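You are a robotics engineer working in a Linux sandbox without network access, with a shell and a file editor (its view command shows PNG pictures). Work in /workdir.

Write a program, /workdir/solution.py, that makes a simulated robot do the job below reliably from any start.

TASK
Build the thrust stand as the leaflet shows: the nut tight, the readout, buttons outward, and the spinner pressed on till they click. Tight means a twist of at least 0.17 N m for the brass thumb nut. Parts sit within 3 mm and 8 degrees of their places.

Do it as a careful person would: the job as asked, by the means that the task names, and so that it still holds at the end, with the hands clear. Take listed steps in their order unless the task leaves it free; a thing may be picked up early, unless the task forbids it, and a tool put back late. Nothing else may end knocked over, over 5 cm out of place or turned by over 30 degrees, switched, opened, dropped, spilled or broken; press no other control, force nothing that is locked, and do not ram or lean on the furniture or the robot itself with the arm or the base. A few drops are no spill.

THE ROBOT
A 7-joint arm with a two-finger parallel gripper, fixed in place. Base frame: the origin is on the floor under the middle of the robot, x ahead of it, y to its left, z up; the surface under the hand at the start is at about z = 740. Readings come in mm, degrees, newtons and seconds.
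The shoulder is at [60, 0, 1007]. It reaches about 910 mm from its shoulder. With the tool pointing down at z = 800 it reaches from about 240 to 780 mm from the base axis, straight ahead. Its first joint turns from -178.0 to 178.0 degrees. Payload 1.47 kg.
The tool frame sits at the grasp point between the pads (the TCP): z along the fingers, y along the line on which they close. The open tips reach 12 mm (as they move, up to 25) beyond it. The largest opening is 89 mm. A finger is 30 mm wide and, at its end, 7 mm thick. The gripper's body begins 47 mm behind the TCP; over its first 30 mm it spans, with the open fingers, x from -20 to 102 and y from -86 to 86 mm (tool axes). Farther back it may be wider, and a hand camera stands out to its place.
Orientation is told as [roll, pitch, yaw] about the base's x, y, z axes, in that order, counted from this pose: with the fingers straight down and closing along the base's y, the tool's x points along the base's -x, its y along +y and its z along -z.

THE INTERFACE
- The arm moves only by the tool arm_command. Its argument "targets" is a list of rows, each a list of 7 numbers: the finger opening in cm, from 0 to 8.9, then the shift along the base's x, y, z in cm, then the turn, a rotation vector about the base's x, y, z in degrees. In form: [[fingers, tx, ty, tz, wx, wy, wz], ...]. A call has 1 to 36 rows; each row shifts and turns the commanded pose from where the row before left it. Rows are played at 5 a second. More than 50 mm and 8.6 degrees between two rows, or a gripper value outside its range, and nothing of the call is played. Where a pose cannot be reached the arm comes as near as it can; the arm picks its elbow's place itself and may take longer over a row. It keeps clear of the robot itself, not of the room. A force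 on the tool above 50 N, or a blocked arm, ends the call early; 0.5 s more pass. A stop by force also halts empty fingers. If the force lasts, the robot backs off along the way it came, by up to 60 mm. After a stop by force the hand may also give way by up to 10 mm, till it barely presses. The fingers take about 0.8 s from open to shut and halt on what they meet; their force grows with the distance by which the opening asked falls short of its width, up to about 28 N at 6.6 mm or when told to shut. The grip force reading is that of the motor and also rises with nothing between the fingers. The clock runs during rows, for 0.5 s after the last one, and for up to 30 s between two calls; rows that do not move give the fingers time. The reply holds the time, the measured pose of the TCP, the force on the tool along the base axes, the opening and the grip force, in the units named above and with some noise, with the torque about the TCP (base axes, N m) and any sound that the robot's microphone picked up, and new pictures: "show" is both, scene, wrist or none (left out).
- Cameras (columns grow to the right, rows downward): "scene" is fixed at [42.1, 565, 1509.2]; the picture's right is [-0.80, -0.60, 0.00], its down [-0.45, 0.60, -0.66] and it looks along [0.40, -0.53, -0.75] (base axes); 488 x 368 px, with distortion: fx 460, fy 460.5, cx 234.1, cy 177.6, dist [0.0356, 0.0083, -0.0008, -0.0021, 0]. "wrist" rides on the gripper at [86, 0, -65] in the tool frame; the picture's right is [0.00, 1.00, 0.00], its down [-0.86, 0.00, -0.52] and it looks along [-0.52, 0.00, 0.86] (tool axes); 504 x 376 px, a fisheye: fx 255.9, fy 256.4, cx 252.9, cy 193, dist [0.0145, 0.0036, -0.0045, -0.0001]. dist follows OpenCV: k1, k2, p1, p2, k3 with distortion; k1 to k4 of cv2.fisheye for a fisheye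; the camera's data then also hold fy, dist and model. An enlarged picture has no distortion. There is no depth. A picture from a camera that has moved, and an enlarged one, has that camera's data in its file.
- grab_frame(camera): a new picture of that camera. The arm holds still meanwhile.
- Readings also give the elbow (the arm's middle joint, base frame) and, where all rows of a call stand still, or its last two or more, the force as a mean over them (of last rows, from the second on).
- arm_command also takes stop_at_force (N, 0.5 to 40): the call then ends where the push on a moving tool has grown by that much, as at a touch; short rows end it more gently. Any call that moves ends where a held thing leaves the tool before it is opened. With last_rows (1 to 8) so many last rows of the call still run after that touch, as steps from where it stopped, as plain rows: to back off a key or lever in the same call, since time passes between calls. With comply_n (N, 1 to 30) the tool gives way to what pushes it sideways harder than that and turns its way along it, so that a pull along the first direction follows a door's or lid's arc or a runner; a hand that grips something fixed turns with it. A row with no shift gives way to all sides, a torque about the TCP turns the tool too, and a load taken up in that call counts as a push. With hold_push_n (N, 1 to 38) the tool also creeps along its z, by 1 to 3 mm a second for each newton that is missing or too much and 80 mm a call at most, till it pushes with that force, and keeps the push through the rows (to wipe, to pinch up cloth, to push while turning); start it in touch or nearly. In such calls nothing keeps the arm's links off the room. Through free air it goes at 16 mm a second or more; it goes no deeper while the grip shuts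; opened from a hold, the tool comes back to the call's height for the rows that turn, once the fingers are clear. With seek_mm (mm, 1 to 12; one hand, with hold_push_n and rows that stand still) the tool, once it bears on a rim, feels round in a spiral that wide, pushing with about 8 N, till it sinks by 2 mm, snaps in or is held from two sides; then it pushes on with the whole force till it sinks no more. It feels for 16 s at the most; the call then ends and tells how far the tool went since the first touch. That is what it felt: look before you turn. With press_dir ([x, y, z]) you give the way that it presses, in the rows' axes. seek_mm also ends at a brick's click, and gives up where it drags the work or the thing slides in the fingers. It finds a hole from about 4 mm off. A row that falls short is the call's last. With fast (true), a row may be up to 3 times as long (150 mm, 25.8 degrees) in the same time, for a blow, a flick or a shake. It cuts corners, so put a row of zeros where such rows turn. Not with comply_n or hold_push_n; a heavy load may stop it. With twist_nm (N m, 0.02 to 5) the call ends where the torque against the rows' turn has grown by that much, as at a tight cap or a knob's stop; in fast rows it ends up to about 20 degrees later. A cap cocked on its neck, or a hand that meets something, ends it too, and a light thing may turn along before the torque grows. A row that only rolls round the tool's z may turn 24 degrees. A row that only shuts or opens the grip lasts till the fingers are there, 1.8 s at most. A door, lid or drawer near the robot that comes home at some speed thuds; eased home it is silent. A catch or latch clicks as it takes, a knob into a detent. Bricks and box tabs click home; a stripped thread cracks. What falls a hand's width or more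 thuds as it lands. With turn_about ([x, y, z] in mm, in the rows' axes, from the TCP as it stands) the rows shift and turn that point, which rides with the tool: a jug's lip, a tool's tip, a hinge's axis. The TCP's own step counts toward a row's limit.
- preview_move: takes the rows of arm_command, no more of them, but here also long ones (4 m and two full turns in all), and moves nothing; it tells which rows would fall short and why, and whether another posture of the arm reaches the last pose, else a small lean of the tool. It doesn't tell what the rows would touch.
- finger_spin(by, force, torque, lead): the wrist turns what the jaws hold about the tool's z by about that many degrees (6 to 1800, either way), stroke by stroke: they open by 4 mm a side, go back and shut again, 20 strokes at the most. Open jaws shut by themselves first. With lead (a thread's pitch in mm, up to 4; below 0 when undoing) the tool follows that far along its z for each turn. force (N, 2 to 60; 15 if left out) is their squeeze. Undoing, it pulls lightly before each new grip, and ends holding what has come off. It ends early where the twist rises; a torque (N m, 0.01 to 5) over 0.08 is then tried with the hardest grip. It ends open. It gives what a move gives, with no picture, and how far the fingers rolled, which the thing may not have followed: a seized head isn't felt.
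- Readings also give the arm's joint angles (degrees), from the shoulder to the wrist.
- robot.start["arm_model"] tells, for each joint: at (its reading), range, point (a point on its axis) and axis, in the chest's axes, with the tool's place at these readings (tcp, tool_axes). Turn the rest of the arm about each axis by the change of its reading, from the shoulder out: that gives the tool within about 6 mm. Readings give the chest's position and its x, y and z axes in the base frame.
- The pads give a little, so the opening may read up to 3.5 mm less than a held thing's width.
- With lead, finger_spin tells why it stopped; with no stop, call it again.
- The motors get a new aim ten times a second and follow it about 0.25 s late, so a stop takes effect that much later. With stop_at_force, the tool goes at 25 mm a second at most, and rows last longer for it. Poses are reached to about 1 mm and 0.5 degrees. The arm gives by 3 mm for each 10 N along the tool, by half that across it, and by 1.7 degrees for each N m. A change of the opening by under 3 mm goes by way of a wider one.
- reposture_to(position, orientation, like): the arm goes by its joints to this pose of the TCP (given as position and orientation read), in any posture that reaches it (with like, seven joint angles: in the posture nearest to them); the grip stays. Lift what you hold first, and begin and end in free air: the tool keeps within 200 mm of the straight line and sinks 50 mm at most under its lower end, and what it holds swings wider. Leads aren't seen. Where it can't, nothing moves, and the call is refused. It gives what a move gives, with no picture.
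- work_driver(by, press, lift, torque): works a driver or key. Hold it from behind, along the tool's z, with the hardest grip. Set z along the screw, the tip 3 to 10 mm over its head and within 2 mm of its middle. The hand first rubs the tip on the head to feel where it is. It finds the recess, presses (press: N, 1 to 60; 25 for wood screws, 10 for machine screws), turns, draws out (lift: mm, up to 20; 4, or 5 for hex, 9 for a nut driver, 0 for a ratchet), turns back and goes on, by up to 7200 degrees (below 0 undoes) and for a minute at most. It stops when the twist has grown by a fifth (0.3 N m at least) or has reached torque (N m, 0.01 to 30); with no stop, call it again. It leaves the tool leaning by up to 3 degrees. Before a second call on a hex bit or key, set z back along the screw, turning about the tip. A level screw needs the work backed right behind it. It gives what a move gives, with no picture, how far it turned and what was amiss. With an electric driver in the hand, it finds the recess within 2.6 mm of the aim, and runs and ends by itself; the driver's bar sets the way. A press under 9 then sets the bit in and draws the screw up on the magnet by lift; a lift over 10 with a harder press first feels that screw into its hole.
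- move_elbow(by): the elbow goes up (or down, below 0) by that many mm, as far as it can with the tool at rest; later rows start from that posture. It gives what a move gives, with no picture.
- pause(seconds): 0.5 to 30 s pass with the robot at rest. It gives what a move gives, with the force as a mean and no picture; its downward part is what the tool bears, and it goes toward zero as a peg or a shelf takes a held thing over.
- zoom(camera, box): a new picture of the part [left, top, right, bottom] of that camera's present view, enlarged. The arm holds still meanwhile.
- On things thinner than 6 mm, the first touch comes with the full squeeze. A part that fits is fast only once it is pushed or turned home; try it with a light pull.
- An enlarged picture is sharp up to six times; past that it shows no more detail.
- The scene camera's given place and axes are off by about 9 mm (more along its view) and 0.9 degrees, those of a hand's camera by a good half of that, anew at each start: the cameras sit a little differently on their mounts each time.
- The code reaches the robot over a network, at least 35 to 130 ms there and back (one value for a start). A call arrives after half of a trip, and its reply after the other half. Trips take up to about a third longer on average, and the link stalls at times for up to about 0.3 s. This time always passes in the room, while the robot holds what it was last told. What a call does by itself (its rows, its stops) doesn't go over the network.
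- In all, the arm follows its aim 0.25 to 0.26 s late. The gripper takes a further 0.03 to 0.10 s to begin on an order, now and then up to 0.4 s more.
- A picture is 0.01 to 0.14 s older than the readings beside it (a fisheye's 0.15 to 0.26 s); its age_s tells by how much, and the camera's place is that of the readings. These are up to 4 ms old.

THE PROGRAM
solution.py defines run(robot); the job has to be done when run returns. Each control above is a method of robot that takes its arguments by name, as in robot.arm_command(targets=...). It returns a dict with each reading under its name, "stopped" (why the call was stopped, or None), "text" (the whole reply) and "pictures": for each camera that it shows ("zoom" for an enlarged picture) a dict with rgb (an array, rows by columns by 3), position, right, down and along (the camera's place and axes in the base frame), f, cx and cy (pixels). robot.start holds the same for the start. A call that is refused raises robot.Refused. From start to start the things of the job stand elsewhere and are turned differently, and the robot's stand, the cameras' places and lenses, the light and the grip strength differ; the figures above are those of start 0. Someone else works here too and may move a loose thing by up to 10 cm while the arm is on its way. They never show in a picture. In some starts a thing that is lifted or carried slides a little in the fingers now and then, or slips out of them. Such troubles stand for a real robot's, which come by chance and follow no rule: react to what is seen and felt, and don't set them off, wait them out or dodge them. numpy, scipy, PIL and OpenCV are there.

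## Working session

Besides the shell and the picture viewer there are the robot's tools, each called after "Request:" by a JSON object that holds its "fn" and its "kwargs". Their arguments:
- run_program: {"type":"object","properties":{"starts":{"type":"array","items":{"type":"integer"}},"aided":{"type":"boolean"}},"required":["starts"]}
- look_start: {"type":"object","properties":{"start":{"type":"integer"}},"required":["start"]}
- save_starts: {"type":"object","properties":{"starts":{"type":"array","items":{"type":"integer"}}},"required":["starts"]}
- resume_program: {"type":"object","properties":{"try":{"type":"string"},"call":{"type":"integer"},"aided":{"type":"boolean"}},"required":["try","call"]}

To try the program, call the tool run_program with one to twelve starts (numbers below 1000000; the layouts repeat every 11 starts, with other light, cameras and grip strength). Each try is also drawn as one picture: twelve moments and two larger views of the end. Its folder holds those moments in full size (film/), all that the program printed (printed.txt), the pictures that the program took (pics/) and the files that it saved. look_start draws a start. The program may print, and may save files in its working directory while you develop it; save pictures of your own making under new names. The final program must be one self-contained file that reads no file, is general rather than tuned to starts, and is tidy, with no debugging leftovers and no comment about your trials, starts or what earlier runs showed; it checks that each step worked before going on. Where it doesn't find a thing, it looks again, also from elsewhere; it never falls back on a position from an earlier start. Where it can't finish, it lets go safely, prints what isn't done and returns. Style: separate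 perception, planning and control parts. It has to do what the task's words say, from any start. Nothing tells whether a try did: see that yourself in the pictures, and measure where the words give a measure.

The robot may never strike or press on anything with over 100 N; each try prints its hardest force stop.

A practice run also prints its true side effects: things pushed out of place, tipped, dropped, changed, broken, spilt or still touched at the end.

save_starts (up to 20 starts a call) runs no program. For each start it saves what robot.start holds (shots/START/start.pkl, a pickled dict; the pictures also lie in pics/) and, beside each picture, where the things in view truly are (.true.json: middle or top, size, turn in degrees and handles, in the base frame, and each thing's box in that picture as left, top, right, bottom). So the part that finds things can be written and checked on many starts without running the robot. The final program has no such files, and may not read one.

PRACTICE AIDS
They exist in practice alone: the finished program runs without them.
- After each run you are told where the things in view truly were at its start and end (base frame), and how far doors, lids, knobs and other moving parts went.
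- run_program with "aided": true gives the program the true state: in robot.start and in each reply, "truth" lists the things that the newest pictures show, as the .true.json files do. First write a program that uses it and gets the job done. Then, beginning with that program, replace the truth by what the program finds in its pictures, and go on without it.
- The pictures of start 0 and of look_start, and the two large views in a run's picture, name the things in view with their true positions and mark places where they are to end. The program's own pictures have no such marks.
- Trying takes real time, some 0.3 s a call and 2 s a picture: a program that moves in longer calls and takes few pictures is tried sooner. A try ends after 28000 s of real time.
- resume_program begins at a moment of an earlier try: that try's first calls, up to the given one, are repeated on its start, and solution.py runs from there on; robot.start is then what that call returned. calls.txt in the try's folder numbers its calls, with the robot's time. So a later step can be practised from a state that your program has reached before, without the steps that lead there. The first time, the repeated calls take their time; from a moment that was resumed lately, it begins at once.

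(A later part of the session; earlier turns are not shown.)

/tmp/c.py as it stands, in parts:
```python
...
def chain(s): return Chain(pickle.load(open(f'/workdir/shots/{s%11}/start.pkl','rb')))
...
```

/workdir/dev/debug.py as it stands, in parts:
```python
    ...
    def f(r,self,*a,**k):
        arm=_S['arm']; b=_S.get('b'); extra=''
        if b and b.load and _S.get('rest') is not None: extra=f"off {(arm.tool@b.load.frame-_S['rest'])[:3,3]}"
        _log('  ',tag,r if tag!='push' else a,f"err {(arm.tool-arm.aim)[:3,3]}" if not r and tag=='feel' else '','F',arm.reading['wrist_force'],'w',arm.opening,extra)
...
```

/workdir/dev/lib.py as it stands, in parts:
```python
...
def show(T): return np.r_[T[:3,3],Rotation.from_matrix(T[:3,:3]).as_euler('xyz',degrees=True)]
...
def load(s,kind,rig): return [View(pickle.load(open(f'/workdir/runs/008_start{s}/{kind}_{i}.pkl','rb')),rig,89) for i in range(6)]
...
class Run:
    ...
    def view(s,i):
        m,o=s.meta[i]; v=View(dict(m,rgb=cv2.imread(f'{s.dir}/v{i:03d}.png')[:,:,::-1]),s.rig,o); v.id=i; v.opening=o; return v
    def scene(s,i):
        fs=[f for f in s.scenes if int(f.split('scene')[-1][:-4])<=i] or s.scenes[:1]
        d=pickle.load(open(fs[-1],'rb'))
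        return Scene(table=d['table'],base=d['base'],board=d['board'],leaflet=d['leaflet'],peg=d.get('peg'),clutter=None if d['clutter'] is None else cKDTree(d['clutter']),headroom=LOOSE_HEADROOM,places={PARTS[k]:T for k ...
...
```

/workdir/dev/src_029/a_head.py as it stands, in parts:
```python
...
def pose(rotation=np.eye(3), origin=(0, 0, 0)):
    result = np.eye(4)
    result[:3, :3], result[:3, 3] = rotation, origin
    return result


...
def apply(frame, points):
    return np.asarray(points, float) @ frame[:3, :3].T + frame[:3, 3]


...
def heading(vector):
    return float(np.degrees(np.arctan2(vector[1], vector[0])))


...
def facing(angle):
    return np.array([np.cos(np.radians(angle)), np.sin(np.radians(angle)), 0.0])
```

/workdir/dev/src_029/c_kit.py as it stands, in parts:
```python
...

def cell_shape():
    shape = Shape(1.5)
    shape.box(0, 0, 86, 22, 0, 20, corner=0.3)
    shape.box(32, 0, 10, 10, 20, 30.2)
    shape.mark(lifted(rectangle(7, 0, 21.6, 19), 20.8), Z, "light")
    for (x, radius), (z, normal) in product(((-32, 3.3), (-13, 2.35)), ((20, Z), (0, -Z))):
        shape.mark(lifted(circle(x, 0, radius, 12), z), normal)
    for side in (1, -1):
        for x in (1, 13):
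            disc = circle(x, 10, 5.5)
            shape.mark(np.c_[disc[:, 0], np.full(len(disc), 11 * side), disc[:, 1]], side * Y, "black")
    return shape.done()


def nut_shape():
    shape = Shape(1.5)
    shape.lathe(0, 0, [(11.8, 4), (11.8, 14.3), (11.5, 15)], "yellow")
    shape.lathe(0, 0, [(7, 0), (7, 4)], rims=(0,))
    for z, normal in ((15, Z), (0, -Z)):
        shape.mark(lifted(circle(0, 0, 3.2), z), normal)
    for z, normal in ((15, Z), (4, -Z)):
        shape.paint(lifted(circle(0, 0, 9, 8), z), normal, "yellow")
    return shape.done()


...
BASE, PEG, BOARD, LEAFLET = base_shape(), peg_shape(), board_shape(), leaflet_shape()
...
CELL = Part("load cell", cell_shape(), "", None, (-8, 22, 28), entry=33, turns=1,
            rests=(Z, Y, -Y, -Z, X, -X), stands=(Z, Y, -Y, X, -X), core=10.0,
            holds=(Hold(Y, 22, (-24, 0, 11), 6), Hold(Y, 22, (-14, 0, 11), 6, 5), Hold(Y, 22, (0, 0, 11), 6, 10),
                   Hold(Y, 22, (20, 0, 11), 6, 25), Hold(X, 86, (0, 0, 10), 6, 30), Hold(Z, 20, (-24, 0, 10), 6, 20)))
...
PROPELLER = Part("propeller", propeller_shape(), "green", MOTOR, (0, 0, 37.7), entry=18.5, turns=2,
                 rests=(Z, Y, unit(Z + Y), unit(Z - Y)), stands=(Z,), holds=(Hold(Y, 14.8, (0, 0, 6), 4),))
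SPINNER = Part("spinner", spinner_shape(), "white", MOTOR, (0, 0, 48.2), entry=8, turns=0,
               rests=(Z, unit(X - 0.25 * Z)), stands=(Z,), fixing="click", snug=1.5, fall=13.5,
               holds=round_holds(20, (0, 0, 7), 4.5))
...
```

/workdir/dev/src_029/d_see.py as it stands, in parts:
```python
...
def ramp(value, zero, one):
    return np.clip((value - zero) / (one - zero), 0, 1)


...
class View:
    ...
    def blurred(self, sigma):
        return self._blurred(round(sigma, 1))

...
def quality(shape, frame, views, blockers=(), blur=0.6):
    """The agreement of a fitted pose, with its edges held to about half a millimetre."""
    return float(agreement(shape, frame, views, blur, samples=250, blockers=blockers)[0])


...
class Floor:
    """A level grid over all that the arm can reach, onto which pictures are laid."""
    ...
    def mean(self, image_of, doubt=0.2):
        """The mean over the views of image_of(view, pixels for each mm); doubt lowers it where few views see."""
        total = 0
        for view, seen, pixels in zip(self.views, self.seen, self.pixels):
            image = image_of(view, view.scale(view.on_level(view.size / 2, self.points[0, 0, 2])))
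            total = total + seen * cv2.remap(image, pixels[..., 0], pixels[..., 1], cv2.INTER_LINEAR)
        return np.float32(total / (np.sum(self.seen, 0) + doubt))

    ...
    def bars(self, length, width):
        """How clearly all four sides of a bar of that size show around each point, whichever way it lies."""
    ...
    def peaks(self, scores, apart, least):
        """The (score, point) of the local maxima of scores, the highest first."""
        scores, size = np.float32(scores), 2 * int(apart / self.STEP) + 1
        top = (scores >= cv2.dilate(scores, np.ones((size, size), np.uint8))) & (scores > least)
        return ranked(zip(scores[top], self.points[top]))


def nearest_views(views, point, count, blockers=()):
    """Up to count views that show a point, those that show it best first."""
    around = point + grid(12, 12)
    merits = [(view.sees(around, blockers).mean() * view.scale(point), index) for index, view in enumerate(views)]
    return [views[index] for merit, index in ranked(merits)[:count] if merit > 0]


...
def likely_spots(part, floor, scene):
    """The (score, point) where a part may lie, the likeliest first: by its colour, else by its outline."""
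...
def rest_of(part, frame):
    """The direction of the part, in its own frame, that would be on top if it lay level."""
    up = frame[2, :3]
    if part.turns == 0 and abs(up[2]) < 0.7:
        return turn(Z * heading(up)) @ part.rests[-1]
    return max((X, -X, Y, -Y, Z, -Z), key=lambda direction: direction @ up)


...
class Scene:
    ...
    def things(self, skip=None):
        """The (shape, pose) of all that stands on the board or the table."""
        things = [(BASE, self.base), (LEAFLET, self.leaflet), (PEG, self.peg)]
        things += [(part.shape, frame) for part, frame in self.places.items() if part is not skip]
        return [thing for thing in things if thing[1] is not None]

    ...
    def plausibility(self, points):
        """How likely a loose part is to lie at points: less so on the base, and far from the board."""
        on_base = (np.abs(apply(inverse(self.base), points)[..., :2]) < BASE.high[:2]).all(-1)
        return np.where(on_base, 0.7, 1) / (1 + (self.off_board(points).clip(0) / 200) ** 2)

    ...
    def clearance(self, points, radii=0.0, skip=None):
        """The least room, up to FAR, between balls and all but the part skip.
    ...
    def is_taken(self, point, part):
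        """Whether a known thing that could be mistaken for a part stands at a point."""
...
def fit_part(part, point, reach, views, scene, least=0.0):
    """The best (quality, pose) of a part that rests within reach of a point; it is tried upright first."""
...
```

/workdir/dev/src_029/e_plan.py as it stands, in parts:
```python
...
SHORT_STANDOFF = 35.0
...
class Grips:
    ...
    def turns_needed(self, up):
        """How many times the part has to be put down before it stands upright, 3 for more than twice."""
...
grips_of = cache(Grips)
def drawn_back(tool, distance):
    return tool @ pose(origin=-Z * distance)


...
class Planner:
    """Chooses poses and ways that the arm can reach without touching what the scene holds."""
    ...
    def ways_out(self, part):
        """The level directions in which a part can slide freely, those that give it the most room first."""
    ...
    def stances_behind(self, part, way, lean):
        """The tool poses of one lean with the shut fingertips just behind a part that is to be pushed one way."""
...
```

```bash
cd /workdir; grep -n "" runs/029_start259/log.txt | sed -n '/spinner FIT/,$p' | cut -c1-200 | head -70; echo; grep -n "" runs/029_start253/log.txt | sed -n '/move motor [FD]/,$p' | cut -c1-200 | head -24; cat dev/lib.py; cat /tmp/c.py
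```

```text
146:[1587  1006 #441] move spinner FIT 20 38.0 tilt 0 0 at [ 0.  0. 27.]
147:[1598  1016 #445]  confirm True [540.8 310.2 747.8  -0.    0.    0.6] [0.64 0.63 0.71]
148:[1600  1020 #446]    feel False err [ 1.09 -0.62  1.83] F [-0.9, -0.4, -0.2] w 38.7 
149:[1602  1021 #447]    shut 19.9 27.9 [-0.9, -0.7, 0.4] [  15.   36.   20.  102.  -17.   45. -107.]
150:[1610  1027 #449]    note  thud [14.1, 25.7, 15.3, 84.5, -7.1, 70.9, -69.7] 33.3 [595.6, 260.1, 961.2]
151:[1611  1029 #450]    note  thud, thud, thud, thud [14.1, 25.7, 15.3, 84.5, -7.1, 70.9, -69.7] 0.1 [595.6, 260.1, 961.0]
152:[1611  1029 #450]    shut 0.1 23.0 [-0.7, -0.5, 0.3] [ 14.  26.  15.  84.  -7.  71. -70.]
153:[1611  1029 #450] TROUBLE TEST DROP go fit
154:[1625  1041 #458] inspect propeller [664.6 193.8 893.5   0.   -0.   94.1] [0.67 0.65] [455, 458] [0.23 0.42 0.   1.46]
155:[1625  1041 #458] overlook 4
156:[1645  1052 #468]  sight spinner 0.23 [706.8 167.4 766.9  57.7 -75.1 125.7] 462
157:[1666  1070 #475] inspect spinner FAILED [ 706.8  167.4  766.9    0.   -82.1 -175.6] 0.14 [471, 475]
158:[1672  1070 #475]  sight spinner 0.3 [417.7 551.4 751.1 165.1 -62.4  32.4] 462
159:[1704  1100 #486] inspect spinner FAILED [417.7 551.4 751.1 180.  -63.4  15.7] 0.19 [479, 482, 486]
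160:[1712  1100 #486]  sight spinner 0.0 None 462
161:[1712  1100 #486] overlook 10
162:[1783  1156 #518]  sight spinner 0.48 [ 901.7  227.3  744.1  -38.3  -63.1 -131.6] 490
163:[1812  1180 #526] inspect spinner [918.8 239.3 752.5 180.  -76.  172.9] [0.31 0.29 0.27] [522, 524, 526] 
164:[1812  1180 #526] move NONE
165:[1813  1180 #526] TROUBLE there is no way to take it advance build
166:[1827  1194 #533] inspect propeller [664.6 193.7 893.5   0.   -0.   94.1] [0.6  0.66] [530, 533] [0.25 0.4  0.   1.44]
167:[1862  1222 #544] inspect spinner [910.3 223.8 742.4 -11.3  17.9  -2.7] [0.32 0.32 0.32] [536, 540, 544] 
168:[1862  1222 #544] move NONE
169:[1866  1222 #544] TROUBLE there is no way to take it advance build
170:[1886  1239 #551] inspect propeller [664.6 193.6 893.6  -0.    0.   94. ] [0.57 0.66] [548, 551] [0.24 0.52 0.   1.37]
171:[1886  1239 #551] inspect spinner FAILED [910.3 223.8 742.4 -11.3  17.9  -2.7] 0.66 []
172:[1886  1239 #551] overlook 4
173:[1909  1251 #558]  sight spinner 0.18 [ 726.5  190.7  760.   119.5  -60.5 -113. ] 555
174:[1936  1274 #564] inspect spinner FAILED [ 726.5  190.7  760.   180.   -76.  -176.8] 0.04 [561, 564]
175:[1943  1274 #564]  sight spinner 0.16 [684.9 123.7 762.  -11.9  -0.2   0.1] 555
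176:[1960  1293 #571] inspect spinner FAILED [684.9 123.7 762.  -11.9  -0.2   0.1] 0.12 [568, 571]
177:[1967  1293 #571]  sight spinner 0.19 [804.9 457.9 744.2   0.2 -29.6  -2.6] 555
178:[1995  1324 #580] inspect spinner FAILED [804.9 457.9 744.2   0.  -29.6  -2.1] 0.11 [575, 580]
179:[1995  1324 #580] overlook 10
180:[2059  1373 #612]  sight spinner 0.5 [ 900.7  231.6  744.8  -40.6  -65.2 -129.8] 584
181:[2087  1397 #622] inspect spinner FAILED [ 900.7  231.6  744.8    0.   -71.5 -173.1] 0.0 [616, 620, 622]
182:[2092  1397 #622]  sight spinner 0.26 [591.2 154.3 764.3  -6.6 -14.6   0.2] 584
183:[2113  1419 #630] inspect spinner FAILED [591.2 154.3 764.3  -6.6 -14.6   0.2] 0.43 [626, 630]
184:[2120  1419 #630]  sight spinner 0.23 [311.   10.7 744.4   0.    0.    0. ] 584
185:[2136  1438 #636] inspect spinner FAILED [311.   10.7 744.4   0.    0.    0. ] 0.15 [633, 636]
186:[2136  1438 #636] overlook 11
187:[2202  1481 #671]  sight spinner 0.21 [474.7 376.2 738.5  -0.  -14.2   0.2] 640
188:[2223  1507 #678] inspect spinner FAILED [474.7 376.2 738.5  -0.  -14.2   0.2] 0.25 [674, 678]
189:[2236  1507 #678]  sight spinner 0.22 [466.2 -68.3 747.6 -18.3 -11.9   2.4] 640
190:[2256  1530 #684] inspect spinner FAILED [466.2 -68.3 747.6 -18.3 -11.9   2.4] 0.11 [681, 684]
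191:[2268  1530 #684]  sight spinner 0.21 [470.2 437.4 743.1  -0.   -0.    0.4] 640
192:[2290  1557 #692] inspect spinner FAILED [470.2 437.4 743.1  -0.   -0.    0.4] 0.16 [687, 692]

128:[1326   821 #377] move motor FIT 30 48.0 tilt 0 0 at [ 0.  0. 28.]
129:[1335   832 #381]  confirm True [355.6 126.3 747.9   0.   -0.    2.1] [0.6  0.54 0.64]
130:[1338   836 #382]    feel False err [0.14 0.53 0.46] F [-0.1, 0.0, 0.0] w 47.7 
131:[1340   838 #383]    shut 30.1 26.0 [-1.3, -0.1, -0.1] [  64.   -5.  -42.  159.   -8.   25. -154.]
132:[1347   842 #385]    note  thud [53.3, -23.0, -31.1, 145.3, -14.0, 55.5, -125.6] 43.7 [386.6, 124.5, 915.4]
133:[1348   844 #386]    note  thud [53.3, -23.0, -31.1, 145.3, -14.1, 55.4, -125.6] 0.3 [386.5, 124.4, 915.3]
134:[1348   844 #386]    shut 0.3 21.3 [-0.3, -0.6, -0.1] [  53.  -23.  -31.  145.  -14.   55. -126.]
135:[1348   844 #386] TROUBLE TEST DROP go fit
136:[1363   855 #394] inspect motor post [ 472.3  115.3  795.7   -0.    -0.  -179.5] [0.72 0.68] [391, 394] [0.1  0.11 0.   0.57]
137:[1363   855 #394] overlook 4
138:[1386   871 #405]  sight motor 0.0 None 398
139:[1386   871 #405] overlook 10
140:[1447   914 #439]  sight motor 0.0 None 409
141:[1447   914 #439] overlook 11
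142:[1480   942 #457] twisted [ -9.7 -27.4  50.7 109.6  20.7  88.6  14.5]
143:[1481   944 #458] REPOSTURE [ 54.9 -14.7   1.3 110.5   0.4  84.4  -0.1]
144:[1520   967 #476]  sight motor 0.0 None 443
import sys,pickle,glob,json,time,warnings; warnings.simplefilter('ignore',UserWarning)
for f in sorted(glob.glob('/workdir/src/[a-d]*.py')): exec(open(f).read())
np.set_printoptions(precision=2,suppress=True,linewidth=150)
def show(T): return np.r_[T[:3,3],Rotation.from_matrix(T[:3,:3]).as_euler('xyz',degrees=True)]
def truth(s):
    th={}
    for c in ['scene','wrist']:
        for t in json.load(open(f'/workdir/shots/{s}/pics/000_{c}.true.json'))['things']: th[t['name'].split()[-1]]=t
    return th
def load(s,kind,rig): return [View(pickle.load(open(f'/workdir/runs/008_start{s}/{kind}_{i}.pkl','rb')),rig,89) for i in range(6)]
KEY={'readout':'module','load cell':'cell','thumb nut':'nut','motor post':'post','motor':'motor','propeller':'propeller','spinner':'cap'}
def overlay(view,items,size=None):
    im=view.rgb.astype(np.uint8).copy(); im=cv2.resize(im,None,fx=2,fy=2,interpolation=cv2.INTER_CUBIC)
    for shape,frame in items:
        pts,_=shape.outline(apply(inverse(frame),view.eye)); pts=apply(frame,pts); pts=pts[view.sees(pts)] if len(pts) else pts
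        for u in view.project(pts)[0]: cv2.circle(im,(int(round(2*u[0]+.5)),int(round(2*u[1]+.5))),2,(255,0,255),-1)
    return cv2.resize(im,(size,size),interpolation=cv2.INTER_AREA) if size else im
def sheet(ims,cols,name='/tmp/m.png'):
    ims=list(ims); ims+=[np.zeros_like(ims[0])]*(-len(ims)%cols)
    cv2.imwrite(name,np.vstack([np.hstack(ims[i:i+cols]) for i in range(0,len(ims),cols)])[:,:,::-1])
PARTS={p.name:p for p in STEPS}
class Run:
    def __init__(s,name):
        s.dir=f'/workdir/runs/{name}'; s.meta={i:(m,o) for i,m,o in pickle.load(open(s.dir+'/views.pkl','rb'))}
        s.scenes=sorted(glob.glob(s.dir+'/scene*.pkl'),key=lambda f:int(f.split('scene')[-1][:-4])); s.rig=Rig()
        if s.scenes: s.rig.correction=pickle.load(open(s.scenes[0],'rb'))['corr']
    def view(s,i):
        m,o=s.meta[i]; v=View(dict(m,rgb=cv2.imread(f'{s.dir}/v{i:03d}.png')[:,:,::-1]),s.rig,o); v.id=i; v.opening=o; return v
    def scene(s,i):
        fs=[f for f in s.scenes if int(f.split('scene')[-1][:-4])<=i] or s.scenes[:1]
        d=pickle.load(open(fs[-1],'rb'))
        return Scene(table=d['table'],base=d['base'],board=d['board'],leaflet=d['leaflet'],peg=d.get('peg'),clutter=None if d['clutter'] is None else cKDTree(d['clutter']),headroom=LOOSE_HEADROOM,places={PARTS[k]:T for k,T in d['places'].items()},fitted=[PARTS[k] for k in d['fitted']])
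    def held(s,i):
        n,T=pickle.load(open(f'{s.dir}/held{i:03d}.pkl','rb')); return PARTS[n],T
def crop(v,sh,T,size=500,m=1.25):
    c=v.project(apply(T,sh.middle))[0]; R=sh.radius*v.scale(apply(T,sh.middle))*m; k=size/(2*R)
    M=np.array([[k,0,size/2-k*c[0]],[0,k,size/2-k*c[1]]]); im=cv2.warpAffine(v.rgb.astype(np.uint8),M,(size,size),flags=cv2.INTER_CUBIC)
    im=(255*(im/255.)**0.7).astype(np.uint8)
    pts,_=sh.outline(apply(inverse(T),v.eye)); pts=apply(T,pts)
    for u in v.project(pts)[0]: cv2.circle(im,tuple(np.round(16*(M@np.r_[u,1])).astype(int)),22,(255,0,255),-1,cv2.LINE_AA,4)
    return im
exec(open('/workdir/dev/lib.py').read()); exec(open('/workdir/src/e_plan.py').read())
def rep(pl,part,due=True,failed=[]):
    t=time.time(); m=pl.next_move(part,failed,due); T=pl.scene.places[part]
    if m: print(part.name,'FIT' if m.fits else 'DOWN',show(m.goal),m.width,m.opening,m.grip[:3,3],'tilts',round(angle_between((T@m.grip)[:3,2],-Z)),round(angle_between((m.goal@m.grip)[:3,2],-Z)),'%.0fs'%(time.time()-t))
    else:
        st=pl.rake_for(part,failed); print(part.name,'rake',st and (st[0][:3,3],unit((st[1]-st[0])[:3,3]),angle_between(st[0][:3,2],-Z)),'%.0fs'%(time.time()-t),[o.name for o in pl.scene.neighbours(part)])
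    return m
def chain(s): return Chain(pickle.load(open(f'/workdir/shots/{s%11}/start.pkl','rb')))
if __name__=='__main__' and len(sys.argv)==1:
  R=Run('024_start22')
  for i in (513,534):
    sc=R.scene(i); pl=Planner(chain(22),sc)
    for k in range(3):
        m=rep(pl,SPINNER)
        if m.fits: break
        sc.places[SPINNER]=shifted(m.goal,-Z*(apply(m.goal,SPINNER.shape.points)[:,2].min()-747.9))
  R=Run('024_start19'); sc=R.scene(453); pl=Planner(chain(19),sc); failed=[]
  for k in range(8):
    m=rep(pl,PROPELLER,True,failed)
    if not m: break
    failed.append(sc.places[PROPELLER]@m.grip)
  R=Run('024_start11')
  for i in (302,315,321):
    sc=R.scene(i); pl=Planner(chain(11),sc); print(show(sc.places[POST]),show(sc.places[MOTOR]),show(sc.base)); rep(pl,POST); rep(pl,MOTOR,False)
```

```bash
cd /workdir; python3 -c "
import cv2,numpy as np
ims=[cv2.imread(f'runs/029_start258/v{n}.png') for n in (325,328,395,398)]+[cv2.imread(f'runs/029_start257/v{n:03d}.png') for n in (67,70,74,6)]
ims=[cv2.resize(i,(480,480)) for i in ims]
cv2.imwrite('/tmp/m.png',np.vstack([np.hstack(ims[:4]),np.hstack(ims[4:])]))
"
```

```text
(no output)
```

View /tmp/m.png

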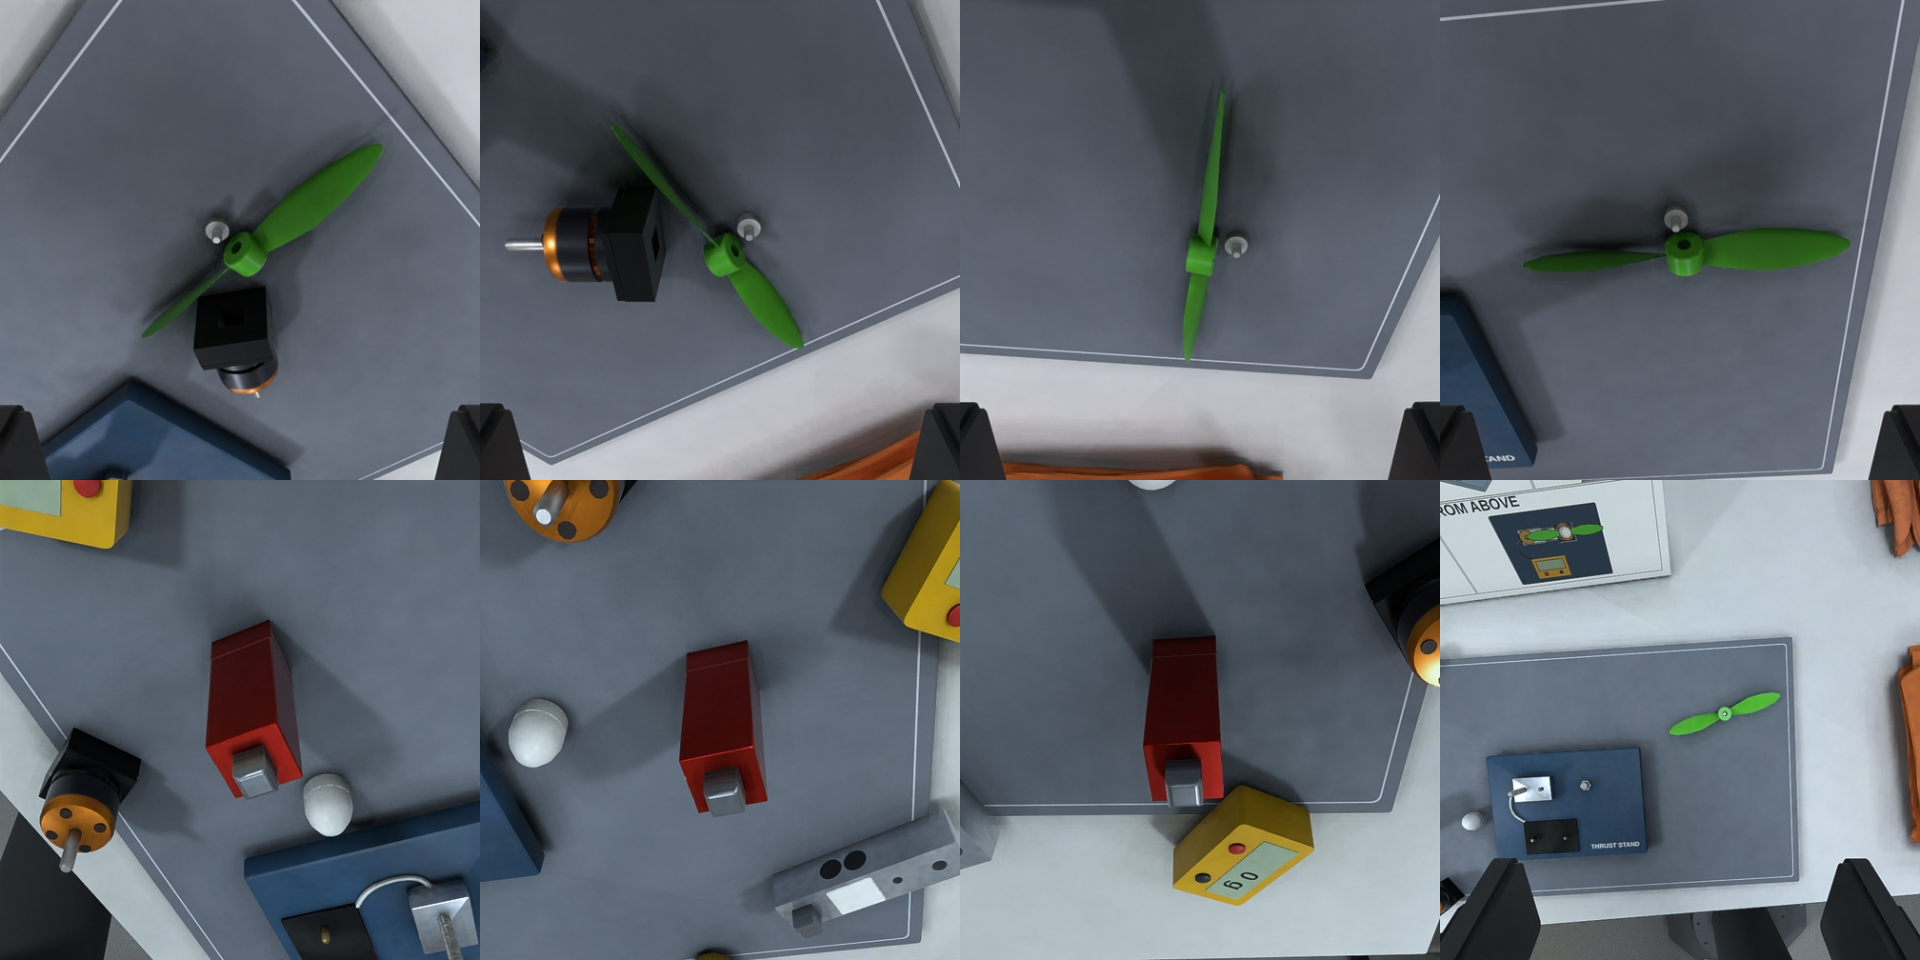

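```bash
cd /workdir; cat > /tmp/a.py <<'E'
import sys; sys.argv.append('x'); exec(open('/tmp/c.py').read())
R=Run('029_start258'); sc=R.scene(398); pl=Planner(chain(258),sc)
T=sc.places[PROPELLER]; print(show(T), show(sc.peg), rest_of(PROPELLER,T), grips_of(PROPELLER).turns_needed(rest_of(PROPELLER,T)))
ways=pl.ways_out(PROPELLER); print([round(heading(w)) for w in ways])
for w in ways[:8]:
    for lean in (0,20):
        st=list(pl.stances_behind(PROPELLER,w,lean))
        rooms=[pl.clearance([drawn_back(s,SHORT_STANDOFF*k/2) for k in (0,1,2)],0) for s in st]
        print(round(heading(w)),lean,len(st),np.round(sorted(rooms)[-3:],1))
print(sc.clearance(apply(T,PROPELLER.shape.points)+1.5*Z,skip=PROPELLER))
E
OMP_NUM_THREADS=1 python3 /tmp/a.py
cat > /tmp/b.py <<'E'
import sys; sys.argv.append('x'); exec(open('/tmp/c.py').read())
R=Run('029_start257'); sc=R.scene(64); del sc.places[CELL]; sp=sc.places.pop(SPINNER)
views=[R.view(i) for i in sorted(R.meta) if i<=39]
floor=Floor(views,sc.table+23,[t for t in sc.things() if t[0] is LEAFLET])
for s,p in likely_spots(CELL,floor,sc)[:12]: print(round(s,2),p,sc.is_taken(p,CELL))
spots=[f for f in likely_spots(CELL,floor,sc) if not sc.is_taken(f[1],CELL)][:6]
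for s,p in spots:
    vs=nearest_views(views,p,3,sc.things(CELL)); t=time.time(); m,F=fit_part(CELL,p,10+.35*CELL.shape.radius,vs,sc); print(round(s,2),p,round(m,2),None if F is None else show(F),[v.id for v in vs],round(time.time()-t))
g=floor.mean(lambda v,s:v.blurred(1)[...,1],1e-3); b=floor.bars(86,21)
im=np.hstack([g[::-1,::-1],255*b[::-1,::-1]/b.max()]); cv2.imwrite('/tmp/m.png',cv2.resize(im,None,fx=2.7,fy=2.7))
E
OMP_NUM_THREADS=1 python3 /tmp/b.py
```

```text
0.69 [535.   520.   763.07] False
0.69 [470.   415.   763.07] False
0.68 [460.   465.   763.07] False
0.67 [510.   520.   763.07] False
0.62 [580.   485.   763.07] False
0.6 [605.   510.   763.07] False
0.6 [415.   530.   763.07] True
0.59 [365.    30.   763.07] False
0.57 [470.   505.   763.07] False
0.57 [580.    45.   763.07] True
0.56 [400.   395.   763.07] False
0.54 [370.   410.   763.07] True
0.69 [535.   520.   763.07] 0.0 None [26, 20, 23] 8
0.69 [470.   415.   763.07] 0.37 [477.09 445.44 790.28 -59.28  90.   123.46] [17, 20, 30] 7
0.68 [460.   465.   763.07] 0.12 [421.81 502.22 735.83   0.     0.   161.11] [20, 23, 26] 7
0.67 [510.   520.   763.07] 0.16 [485.41 520.34 762.2   -0.    -0.   178.75] [26, 20, 23] 7
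0.62 [580.   485.   763.07] 0.56 [578.89 489.34 746.98  -0.     0.   -70.11] [26, 17, 20] 2
0.6 [605.   510.   763.07] 0.56 [578.66 489.19 748.09  -0.    -0.   -70.04] [26, 20, 23] 3Traceback (most recent call last):
  File "/tmp/a.py", line 3, in <module>
    T=sc.places[PROPELLER]; print(show(T), show(sc.peg), rest_of(PROPELLER,T), grips_of(PROPELLER).turns_needed(rest_of(PROPELLER,T)))
                                           ~~~~^^^^^^^^
  File "<string>", line 4, in show
TypeError: 'NoneType' object is not subscriptable
[ WARN:0@38.015] global loadsave.cpp:1063 imwrite_ Unsupported depth image for selected encoder is fallbacked to CV_8U.
```

View /tmp/m.png

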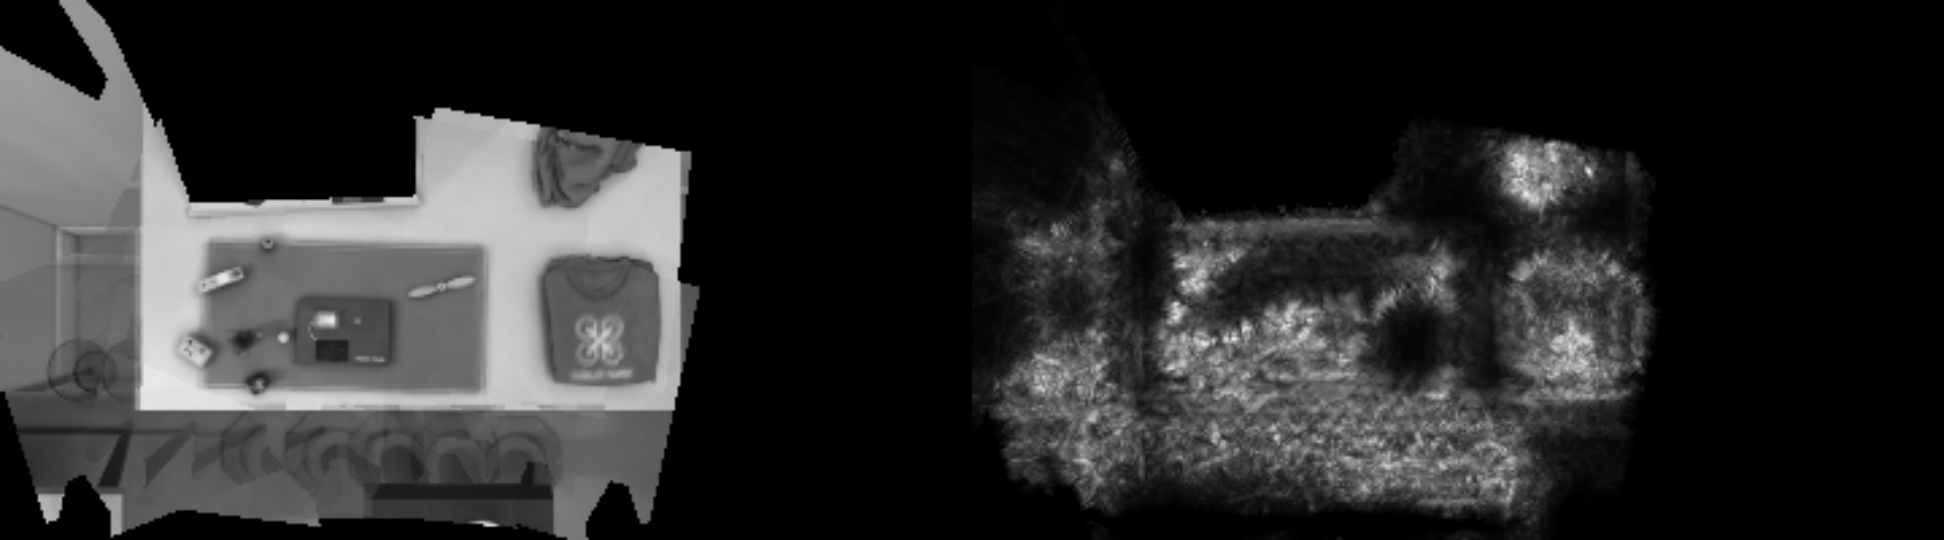

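```bash
cd /workdir; ls runs | tr '\n' ' '; cat > /tmp/ds.py <<'E'
import sys,re,os; sys.argv.append('x'); exec(open('/tmp/c.py').read())
out=[]
for d in sorted(glob.glob('runs/*_start*')):
    if not os.path.exists(d+'/views.pkl') or not glob.glob(d+'/scene*.pkl'): continue
    name=d.split('/')[1]; L=open(d+'/log.txt').read().split('\n')
    try:
        R=Run(name)
        ints=lambda l:int(re.search(r'#(\d+)\]',l).group(1))
        cal=[l for l in L if '] calib' in l][0]; first=int(re.search(r'\[([\d, ]+)\]$',cal).group(1).split(',')[0])
        sights=[l for l in L if 'sight load cell' in l]
        m=re.search(r'cell ([\d.]+) \[(.*?)\]',sights[0]); merit=float(m.group(1)); T=np.array(m.group(2).split(),float)
        if name=='029_start257': T=np.array([578.7,489.3,748,0,0,-70]); 
        elif merit<0.45: print('weak',name,merit,T); continue
        sc=R.scene(0)
        views=[R.view(i) for i in sorted(R.meta) if i<first]
        floor=Floor(views,sc.table+23,[t for t in sc.things() if t[0] is LEAFLET])
        grey=floor.mean(lambda v,s:v.blurred(1.5*s)[...,1],1e-3); seen=np.any(floor.seen,0)
        F=pose(Rotation.from_euler('xyz',T[3:],degrees=True).as_matrix(),T[:3])
        rank=[i for i,(s,p) in enumerate(f for f in likely_spots(CELL,floor,sc) if not sc.is_taken(f[1],CELL)) if np.linalg.norm((p-apply(F,CELL.shape.middle))[:2])<26]
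        out.append(dict(name=name,first=first,F=F,grey=grey,seen=seen)); print(name,merit,T,rank[:1],flush=True)
    except Exception as e: print('skip',name,repr(e)[:80])
pickle.dump(out,open('/tmp/ds.pkl','wb'))
E
OMP_NUM_THREADS=1 timeout 560 python3 /tmp/ds.py
```

```text
002_start1 003_start0 004_start0 005_start0 006_start0 007_start0 008_start0 008_start1 008_start10 008_start2 008_start3 008_start4 008_start5 008_start6 008_start7 008_start8 008_start9 009_start0 010_start0 011_start0 012_start0 013_start0 014_start0 015_start1 015_start2 015_start3 015_start4 016_start1 016_start2 016_start6 016_start7 017_start7 018_start0 018_start2 018_start4 018_start8 019_start10 019_start3 019_start5 019_start9 020_start11 020_start15 020_start16 020_start19 021_start0 022_start22 022_start26 022_start30 022_start34 023_start0 023_start10 023_start4 023_start8 024_start11 024_start15 024_start19 024_start22 025_start110 025_start113 025_start114 025_start115 025_start116 025_start120 026_start121 026_start122 026_start123 026_start124 026_start125 026_start126 026_start127 026_start128 026_start129 026_start130 027_start231 027_start232 027_start233 027_start234 027_start235 027_start236 027_start237 027_start238 027_start239 027_start240 027_start241 028_start236 029_start252 029_start253 029_start254 029_start255 029_start256 029_start257 029_start258 029_start259 029_start260 029_start261 Traceback (most recent call last):
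  File "/tmp/ds.py", line 5, in <module>
    name=d.split('/')[1]; L=open(d+'/log.txt').read().split('\n')
                            ~~~~^^^^^^^^^^^^^^
FileNotFoundError: [Errno 2] No such file or directory: 'runs/013_start0/log.txt'
```

```bash
cd /workdir; sed -i "s|if not os.path.exists(d+'/views.pkl') or|if not os.path.exists(d+'/log.txt') or not os.path.exists(d+'/views.pkl') or|" /tmp/ds.py; OMP_NUM_THREADS=1 timeout 570 python3 /tmp/ds.py
```

```text
016_start1 0.45 [ 413.6  133.4  745.5    9.9    9.5 -134.6] []
016_start2 0.52 [567.9 465.7 748.3  -0.    0.   85. ] [0]
016_start6 0.47 [ 530.8  384.6  747.4   -0.    -0.  -156. ] [0]
weak 016_start7 0.34 [ 564.5  258.6  763.1 -171.9   -0.1    0.2]
skip 018_start0 IndexError('list index out of range')
skip 018_start2 IndexError('list index out of range')
skip 018_start4 IndexError('list index out of range')
skip 018_start8 IndexError('list index out of range')
019_start10 0.6 [534.1 344.  747.8  -0.9  11.2  87.3] [0]
019_start3 0.48 [539.4 397.  749.5   0.    0.  -86.6] [0]
019_start5 0.49 [432.  329.6 749.5   0.    0.   59.2] [0]
weak 019_start9 0.36 [ 583.3  385.1  740.2   -0.     0.  -168.6]
020_start11 0.54 [ 331.9  240.5  746.1   12.2    5.6 -110.4] [1]
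020_start15 0.54 [579.1 488.  747.1  -0.   -0.  -70.4] [0]
020_start16 0.51 [434.  327.7 748.5   0.    0.   58.9] [0]
020_start19 0.64 [350.3 331.4 747.5   0.    0.   77.1] [0]
021_start0 0.6 [ 333.3  238.7  745.9   12.8    5.1 -110.2] [0]
022_start22 0.55 [ 334.2  238.9  745.7   12.7    5.5 -110.5] [0]
022_start26 0.57 [578.6 489.1 748.4   0.   -0.  -69.9] [1]
022_start30 0.57 [349.4 332.9 782.  180.   -0.   77.6] [0]
weak 022_start34 0.42 [ 411.2  134.1  746.7    1.5    6.8 -134. ]
023_start0 0.57 [ 334.5  239.1  747.4   12.9    6.2 -111.1] [0]
023_start10 0.54 [534.2 344.  748.2  -1.4  12.3  87.1] [0]
023_start4 0.6 [579.6 487.7 747.9   0.   -0.  -70.2] [0]
023_start8 0.6 [347.8 331.8 748.7  -0.   -0.   77.5] [0]
024_start11 0.56 [ 330.4  239.8  745.2   13.     4.6 -109.8] [0]
024_start15 0.62 [579.8 488.2 747.2   0.    0.  -70.2] [0]
024_start19 0.5 [350.6 331.9 748.    0.    0.   78.8] [0]
024_start22 0.53 [ 333.9  237.8  745.    13.     4.5 -110. ] [0]
025_start110 0.49 [ 331.6  238.5  747.8   12.9    5.6 -109.7] [0]
025_start113 0.57 [538.3 394.6 748.4   0.    0.  -87. ] [0]
025_start115 0.47 [434.5 329.8 749.2   0.    0.   59. ] [0]
025_start116 0.45 [ 531.3  382.6  750.7    0.    -0.  -154.8] [0]
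025_start120 0.54 [532.7 342.8 748.1  -0.8  11.2  87.5] [0]
026_start121 0.5 [ 333.7  239.9  747.3   13.9    5.1 -109.9] [0]
026_start122 0.56 [ 414.8  133.   747.7   10.1    9.7 -135.4] [0]
026_start123 0.52 [567.6 465.  749.4  -0.    0.   84.7] [0]
026_start124 0.53 [538.4 396.  748.    0.   -0.  -87.1] [0]
026_start125 0.5 [578.3 488.1 748.4   0.   -0.  -70.2] [3]
026_start126 0.53 [434.2 330.8 747.2   0.   -0.   58.6] [0]
026_start127 0.6 [ 528.2  382.6  751.6   -0.     0.  -155.2] [0]
026_start128 0.59 [771.7 352.1 749.6  90.   -0.   91. ] [0]
026_start129 0.57 [ 348.6  332.5  779.6 -180.    -0.    77.2] [0]
026_start130 0.45 [ 582.8  385.1  739.5    0.     0.  -169.1] [3]
weak 027_start231 0.44 [ 329.1  237.5  745.2   -2.3    5.3 -109.7]
027_start232 0.5 [ 416.1  132.7  749.    10.     9.5 -135.5] [0]
027_start233 0.52 [568.  464.7 748.4   0.    0.   84.8] [0]
027_start234 0.55 [538.4 396.6 747.5   0.    0.  -87. ] [0]
027_start235 0.48 [578.8 489.2 746.5   0.    0.  -69.6] [1]
027_start236 0.5 [435.  329.2 749.8   0.    0.   58.4] [0]
027_start237 0.59 [ 529.3  381.4  748.5   -0.    -0.  -155.4] [0]
027_start238 0.52 [774.  352.4 752.   90.    0.   91.5] [0]
027_start239 0.57 [ 348.9  334.3  777.8  180.    -0.  -102.5] [0]
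027_start240 0.46 [ 583.1  386.3  739.7    0.    -0.  -169.3] [1]
027_start241 0.58 [535.2 342.3 747.9  -0.6  11.3  87.2] [0]
029_start252 0.53 [535.5 342.2 748.4  -0.9  11.2  87.3] [0]
029_start253 0.51 [ 331.9  239.8  747.    12.3    5.8 -110.3] [1]
029_start254 0.46 [ 415.2  135.7  748.7    8.7    9.4 -135.7] [0]
029_start255 0.52 [566.6 463.7 748.4   0.   -0.   85.1] [0]
029_start256 0.45 [539.4 393.7 744.7   0.   -0.  -86. ] [0]
029_start257 0.37 [578.7 489.3 748.    0.    0.  -70. ] [4]
029_start258 0.5 [432.6 330.5 748.7   0.   -0.   58.9] [0]
029_start259 0.53 [ 529.5  381.9  748.8   -0.    -0.  -155.6] [0]
029_start260 0.46 [774.5 351.4 750.   81.1   0.1  91.3] [0]
029_start261 0.55 [ 349.7  331.2  783.8 -180.     0.  -102.2] [0]
```

```bash
cd /workdir; cat > /tmp/ev.py <<'E'
import sys,re,os; sys.argv.append('x'); exec(open('/tmp/c.py').read())
D=[d for d in pickle.load(open('/tmp/ds.pkl','rb')) if d['name']>'019']
floor=Floor([],763.)
def side_kernel(side,run,span):
    ends = 12 + (side + np.outer((1, -1), span * run))[:, ::-1] / 10
    line = cv2.line(np.zeros((25, 25)), *np.int32(np.round(16 * ends)).tolist(), 1, shift=4); return line/line.sum()
def slopes_of(d):
    s=np.dstack(np.gradient(np.log(d['grey']+20))); return s*cv2.erode(np.uint8(d['seen']),np.ones((3,3)))[...,None]
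def cur(d,lo=0,hi=.08,root=True,length=86,width=21):
    slopes=slopes_of(d); best=0
    for angle in range(0,180,10):
        along,across,support=facing(angle)[:2],facing(angle+90)[:2],1
        for normal,run,out,span in ((across,along,width,length),(along,across,length,width-8)):
            e=ramp(np.abs(slopes@normal)-.5*np.abs(slopes@run),lo,hi); e=np.float32(np.sqrt(e) if root else e)
            for side in (out*normal,-out*normal): support=support*cv2.filter2D(e,-1,side_kernel(side,run,span)).clip(0)
        best=np.maximum(best,support)
    return np.sqrt(best)
def signed(d,hi=.08,ends=.5,length=86,width=21,floor_=0.0):
    slopes=slopes_of(d); best=0
    for angle in range(0,180,10):
        along,across=facing(angle)[:2],facing(angle+90)[:2]
        a=slopes@across; e=np.float32(np.sign(a)*np.sqrt(ramp(np.abs(a)-.5*np.abs(slopes@along),0,hi)))
        l,r=(cv2.filter2D(e,-1,side_kernel(s*width*across,along,length)) for s in (1,-1))
        support=(-l*r).clip(0)
        e=np.float32(np.sqrt(ramp(np.abs(slopes@along)-.5*np.abs(a),0,hi)))
        for s in (1,-1): support=support*(floor_+(1-floor_)*cv2.filter2D(e,-1,side_kernel(s*length*along,across,width-8)).clip(0))**ends
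        best=np.maximum(best,support)
    return np.sqrt(best)
def unsigned_mean(d,hi=.08,ends=.5,length=86,width=21):
    slopes=slopes_of(d); best=0
    for angle in range(0,180,10):
        along,across,support=facing(angle)[:2],facing(angle+90)[:2],1
        for normal,run,out,span,pw in ((across,along,width,length,1),(along,across,length,width-8,ends)):
            a=slopes@normal; e=np.float32(np.sign(a)*np.sqrt(ramp(np.abs(a)-.5*np.abs(slopes@run),0,hi)))
            for side in (out*normal,-out*normal): support=support*np.abs(cv2.filter2D(e,-1,side_kernel(side,run,span)))**pw
        best=np.maximum(best,support)
    return np.sqrt(best)
S={d['name']:Run(d['name']).scene(0) for d in D}
for sc in S.values(): sc.places.pop(SPINNER,None)
def ev(tag,f):
    ranks=[];ratio=[]
    for d in D:
        sc=S[d['name']]; pk=[x for x in floor.peaks(f(d)*sc.plausibility(floor.points),20,.03)[:40] if not sc.is_taken(x[1],CELL)]
        mid=apply(d['F'],CELL.shape.middle); dist=[np.linalg.norm((p-mid)[:2]) for s,p in pk]
        r=[i for i,x in enumerate(dist) if x<22]; ranks.append(r[0] if r else 99)
        ratio.append((pk[r[0]][0] if r else 0)/[s for (s,p),x in zip(pk,dist) if x>=45][0])
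    print(tag,[(D[i]['name'][4:],r) for i,r in enumerate(ranks) if r],np.percentile(ratio,[0,10,50]).round(2),flush=True)
ev('cur',cur)
ev('signed',signed)
ev('signed1',lambda d:signed(d,ends=1))
ev('mean',unsigned_mean)
ev('mean1',lambda d:unsigned_mean(d,ends=1))
ev('signed hi.15',lambda d:signed(d,hi=.15))
ev('signed fl',lambda d:signed(d,ends=1,floor_=.2))
E
OMP_NUM_THREADS=1 timeout 570 python3 /tmp/ev.py
```

```text
cur [('start11', 99), ('start26', 1), ('start121', 99), ('start125', 3), ('start130', 3), ('start235', 1), ('start240', 1), ('start253', 1), ('start257', 4)] [0.   0.9  1.19]
signed [('start10', 2), ('start11', 99), ('start0', 99), ('start10', 4), ('start11', 99), ('start110', 99), ('start120', 2), ('start121', 99), ('start122', 1), ('start123', 99), ('start128', 3), ('start130', 2), ('start233', 99), ('start238', 3), ('start240', 1), ('start241', 99), ('start252', 3), ('start253', 99), ('start255', 99)] [0.   0.   1.16]
signed1 [('start10', 1), ('start11', 99), ('start26', 1), ('start10', 1), ('start11', 99), ('start110', 99), ('start120', 3), ('start121', 99), ('start122', 1), ('start123', 99), ('start125', 1), ('start128', 1), ('start130', 2), ('start235', 1), ('start238', 3), ('start240', 1), ('start241', 1), ('start252', 2), ('start253', 99), ('start255', 99), ('start257', 1)] [0.   0.   1.25]
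mean [('start10', 8), ('start11', 99), ('start15', 1), ('start0', 99), ('start10', 10), ('start11', 99), ('start110', 99), ('start120', 10), ('start121', 99), ('start122', 3), ('start123', 99), ('start127', 1), ('start128', 99), ('start130', 4), ('start232', 2), ('start233', 99), ('start238', 4), ('start240', 3), ('start241', 2), ('start252', 6), ('start253', 99), ('start255', 99), ('start257', 2)] [0.   0.   1.07]
mean1 [('start10', 6), ('start11', 99), ('start15', 2), ('start26', 1), ('start10', 4), ('start11', 99), ('start15', 1), ('start110', 99), ('start120', 6), ('start121', 99), ('start122', 2), ('start123', 99), ('start125', 2), ('start128', 99), ('start130', 6), ('start232', 1), ('start235', 2), ('start238', 3), ('start240', 3), ('start241', 2), ('start252', 4), ('start253', 6), ('start255', 99), ('start257', 2)] [0.   0.   1.08]
signed hi.15 [('start10', 1), ('start11', 99), ('start10', 2), ('start110', 99), ('start120', 99), ('start121', 99), ('start122', 1), ('start123', 99), ('start128', 1), ('start130', 1), ('start238', 3), ('start240', 1), ('start241', 1), ('start252', 2), ('start253', 99)] [0.   0.23 1.35]
signed fl [('start10', 2), ('start11', 99), ('start0', 99), ('start10', 2), ('start11', 99), ('start110', 99), ('start120', 4), ('start121', 99), ('start122', 1), ('start123', 99), ('start128', 1), ('start130', 2), ('start238', 3), ('start240', 1), ('start241', 1), ('start252', 3), ('start253', 99), ('start255', 99), ('start257', 1)] [0.   0.   1.18]
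```

```bash
cd /workdir; cat > /tmp/p.py <<'E'
import sys,re,os,copy; sys.argv.append('x'); exec(open('/tmp/c.py').read())
src=open('src/c_kit.py').read(); f=src[src.index('def cell_shape'):src.index('def nut_shape')]
exec(f.replace('0, 20, corner=0.3)','0, 20, "light", corner=0.3)')); P=cell_shape()
res=[]
for d in sorted(glob.glob('runs/02[4-9]_start*')):
    if not os.path.exists(d+'/log.txt'): continue
    name=d.split('/')[1]; R=Run(name)
    for l in open(d+'/log.txt'):
        if 'inspect load cell [' in l:
            n=int(re.search(r'#(\d+)\]',l).group(1)); ids=[int(x) for x in re.findall(r'\[([\d, ]+)\]',l)[0].split(',')]
            sc=R.scene(n); T=sc.places[CELL]; vs=[R.view(i) for i in ids]
            a,b=(quality(s,T,vs,sc.things(CELL)) for s in (CELL.shape,P)); res.append((b-a,a,b,name,n))
res.sort()
for r in res[:24]: print(np.round(r[:3],2),r[3:])
print(len(res),np.percentile([r[0] for r in res],[10,50,90]))
E
OMP_NUM_THREADS=1 timeout 570 python3 /tmp/p.py; sed -i 's/, show(sc.peg)//' /tmp/a.py;  OMP_NUM_THREADS=1 python3 /tmp/a.py
```

```text
[-0.14  0.75  0.61] ('025_start116', 405)
[-0.14  0.73  0.59] ('026_start124', 161)
[-0.14  0.72  0.58] ('029_start255', 239)
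[-0.14  0.72  0.58] ('029_start259', 193)
[-0.14  0.71  0.58] ('027_start240', 177)
[-0.14  0.71  0.57] ('029_start252', 356)
[-0.13  0.7   0.56] ('029_start259', 303)
[-0.13  0.68  0.55] ('026_start130', 186)
[-0.13  0.75  0.62] ('027_start240', 124)
[-0.12  0.75  0.63] ('026_start128', 185)
[-0.12  0.68  0.57] ('029_start257', 335)
[-0.11  0.76  0.65] ('029_start258', 194)
[-0.11  0.71  0.61] ('029_start256', 205)
[-0.1  0.8  0.7] ('029_start257', 390)
[-0.1   0.78  0.68] ('026_start123', 129)
[-0.1   0.71  0.62] ('029_start255', 139)
[-0.1  0.8  0.7] ('029_start257', 357)
[-0.1   0.74  0.65] ('029_start256', 228)
[-0.09  0.74  0.64] ('027_start232', 161)
[-0.09  0.72  0.63] ('027_start236', 172)
[-0.09  0.71  0.62] ('024_start19', 330)
[-0.09  0.71  0.62] ('029_start252', 158)
[-0.09  0.71  0.62] ('027_start238', 246)
[-0.09  0.8   0.71] ('025_start113', 114)
192 [-0.09 -0.04  0.  ]
[565.72 -49.38 757.17  98.9    3.94 -94.08] [0. 1. 0.] 3
[]
3.240609675119117
```

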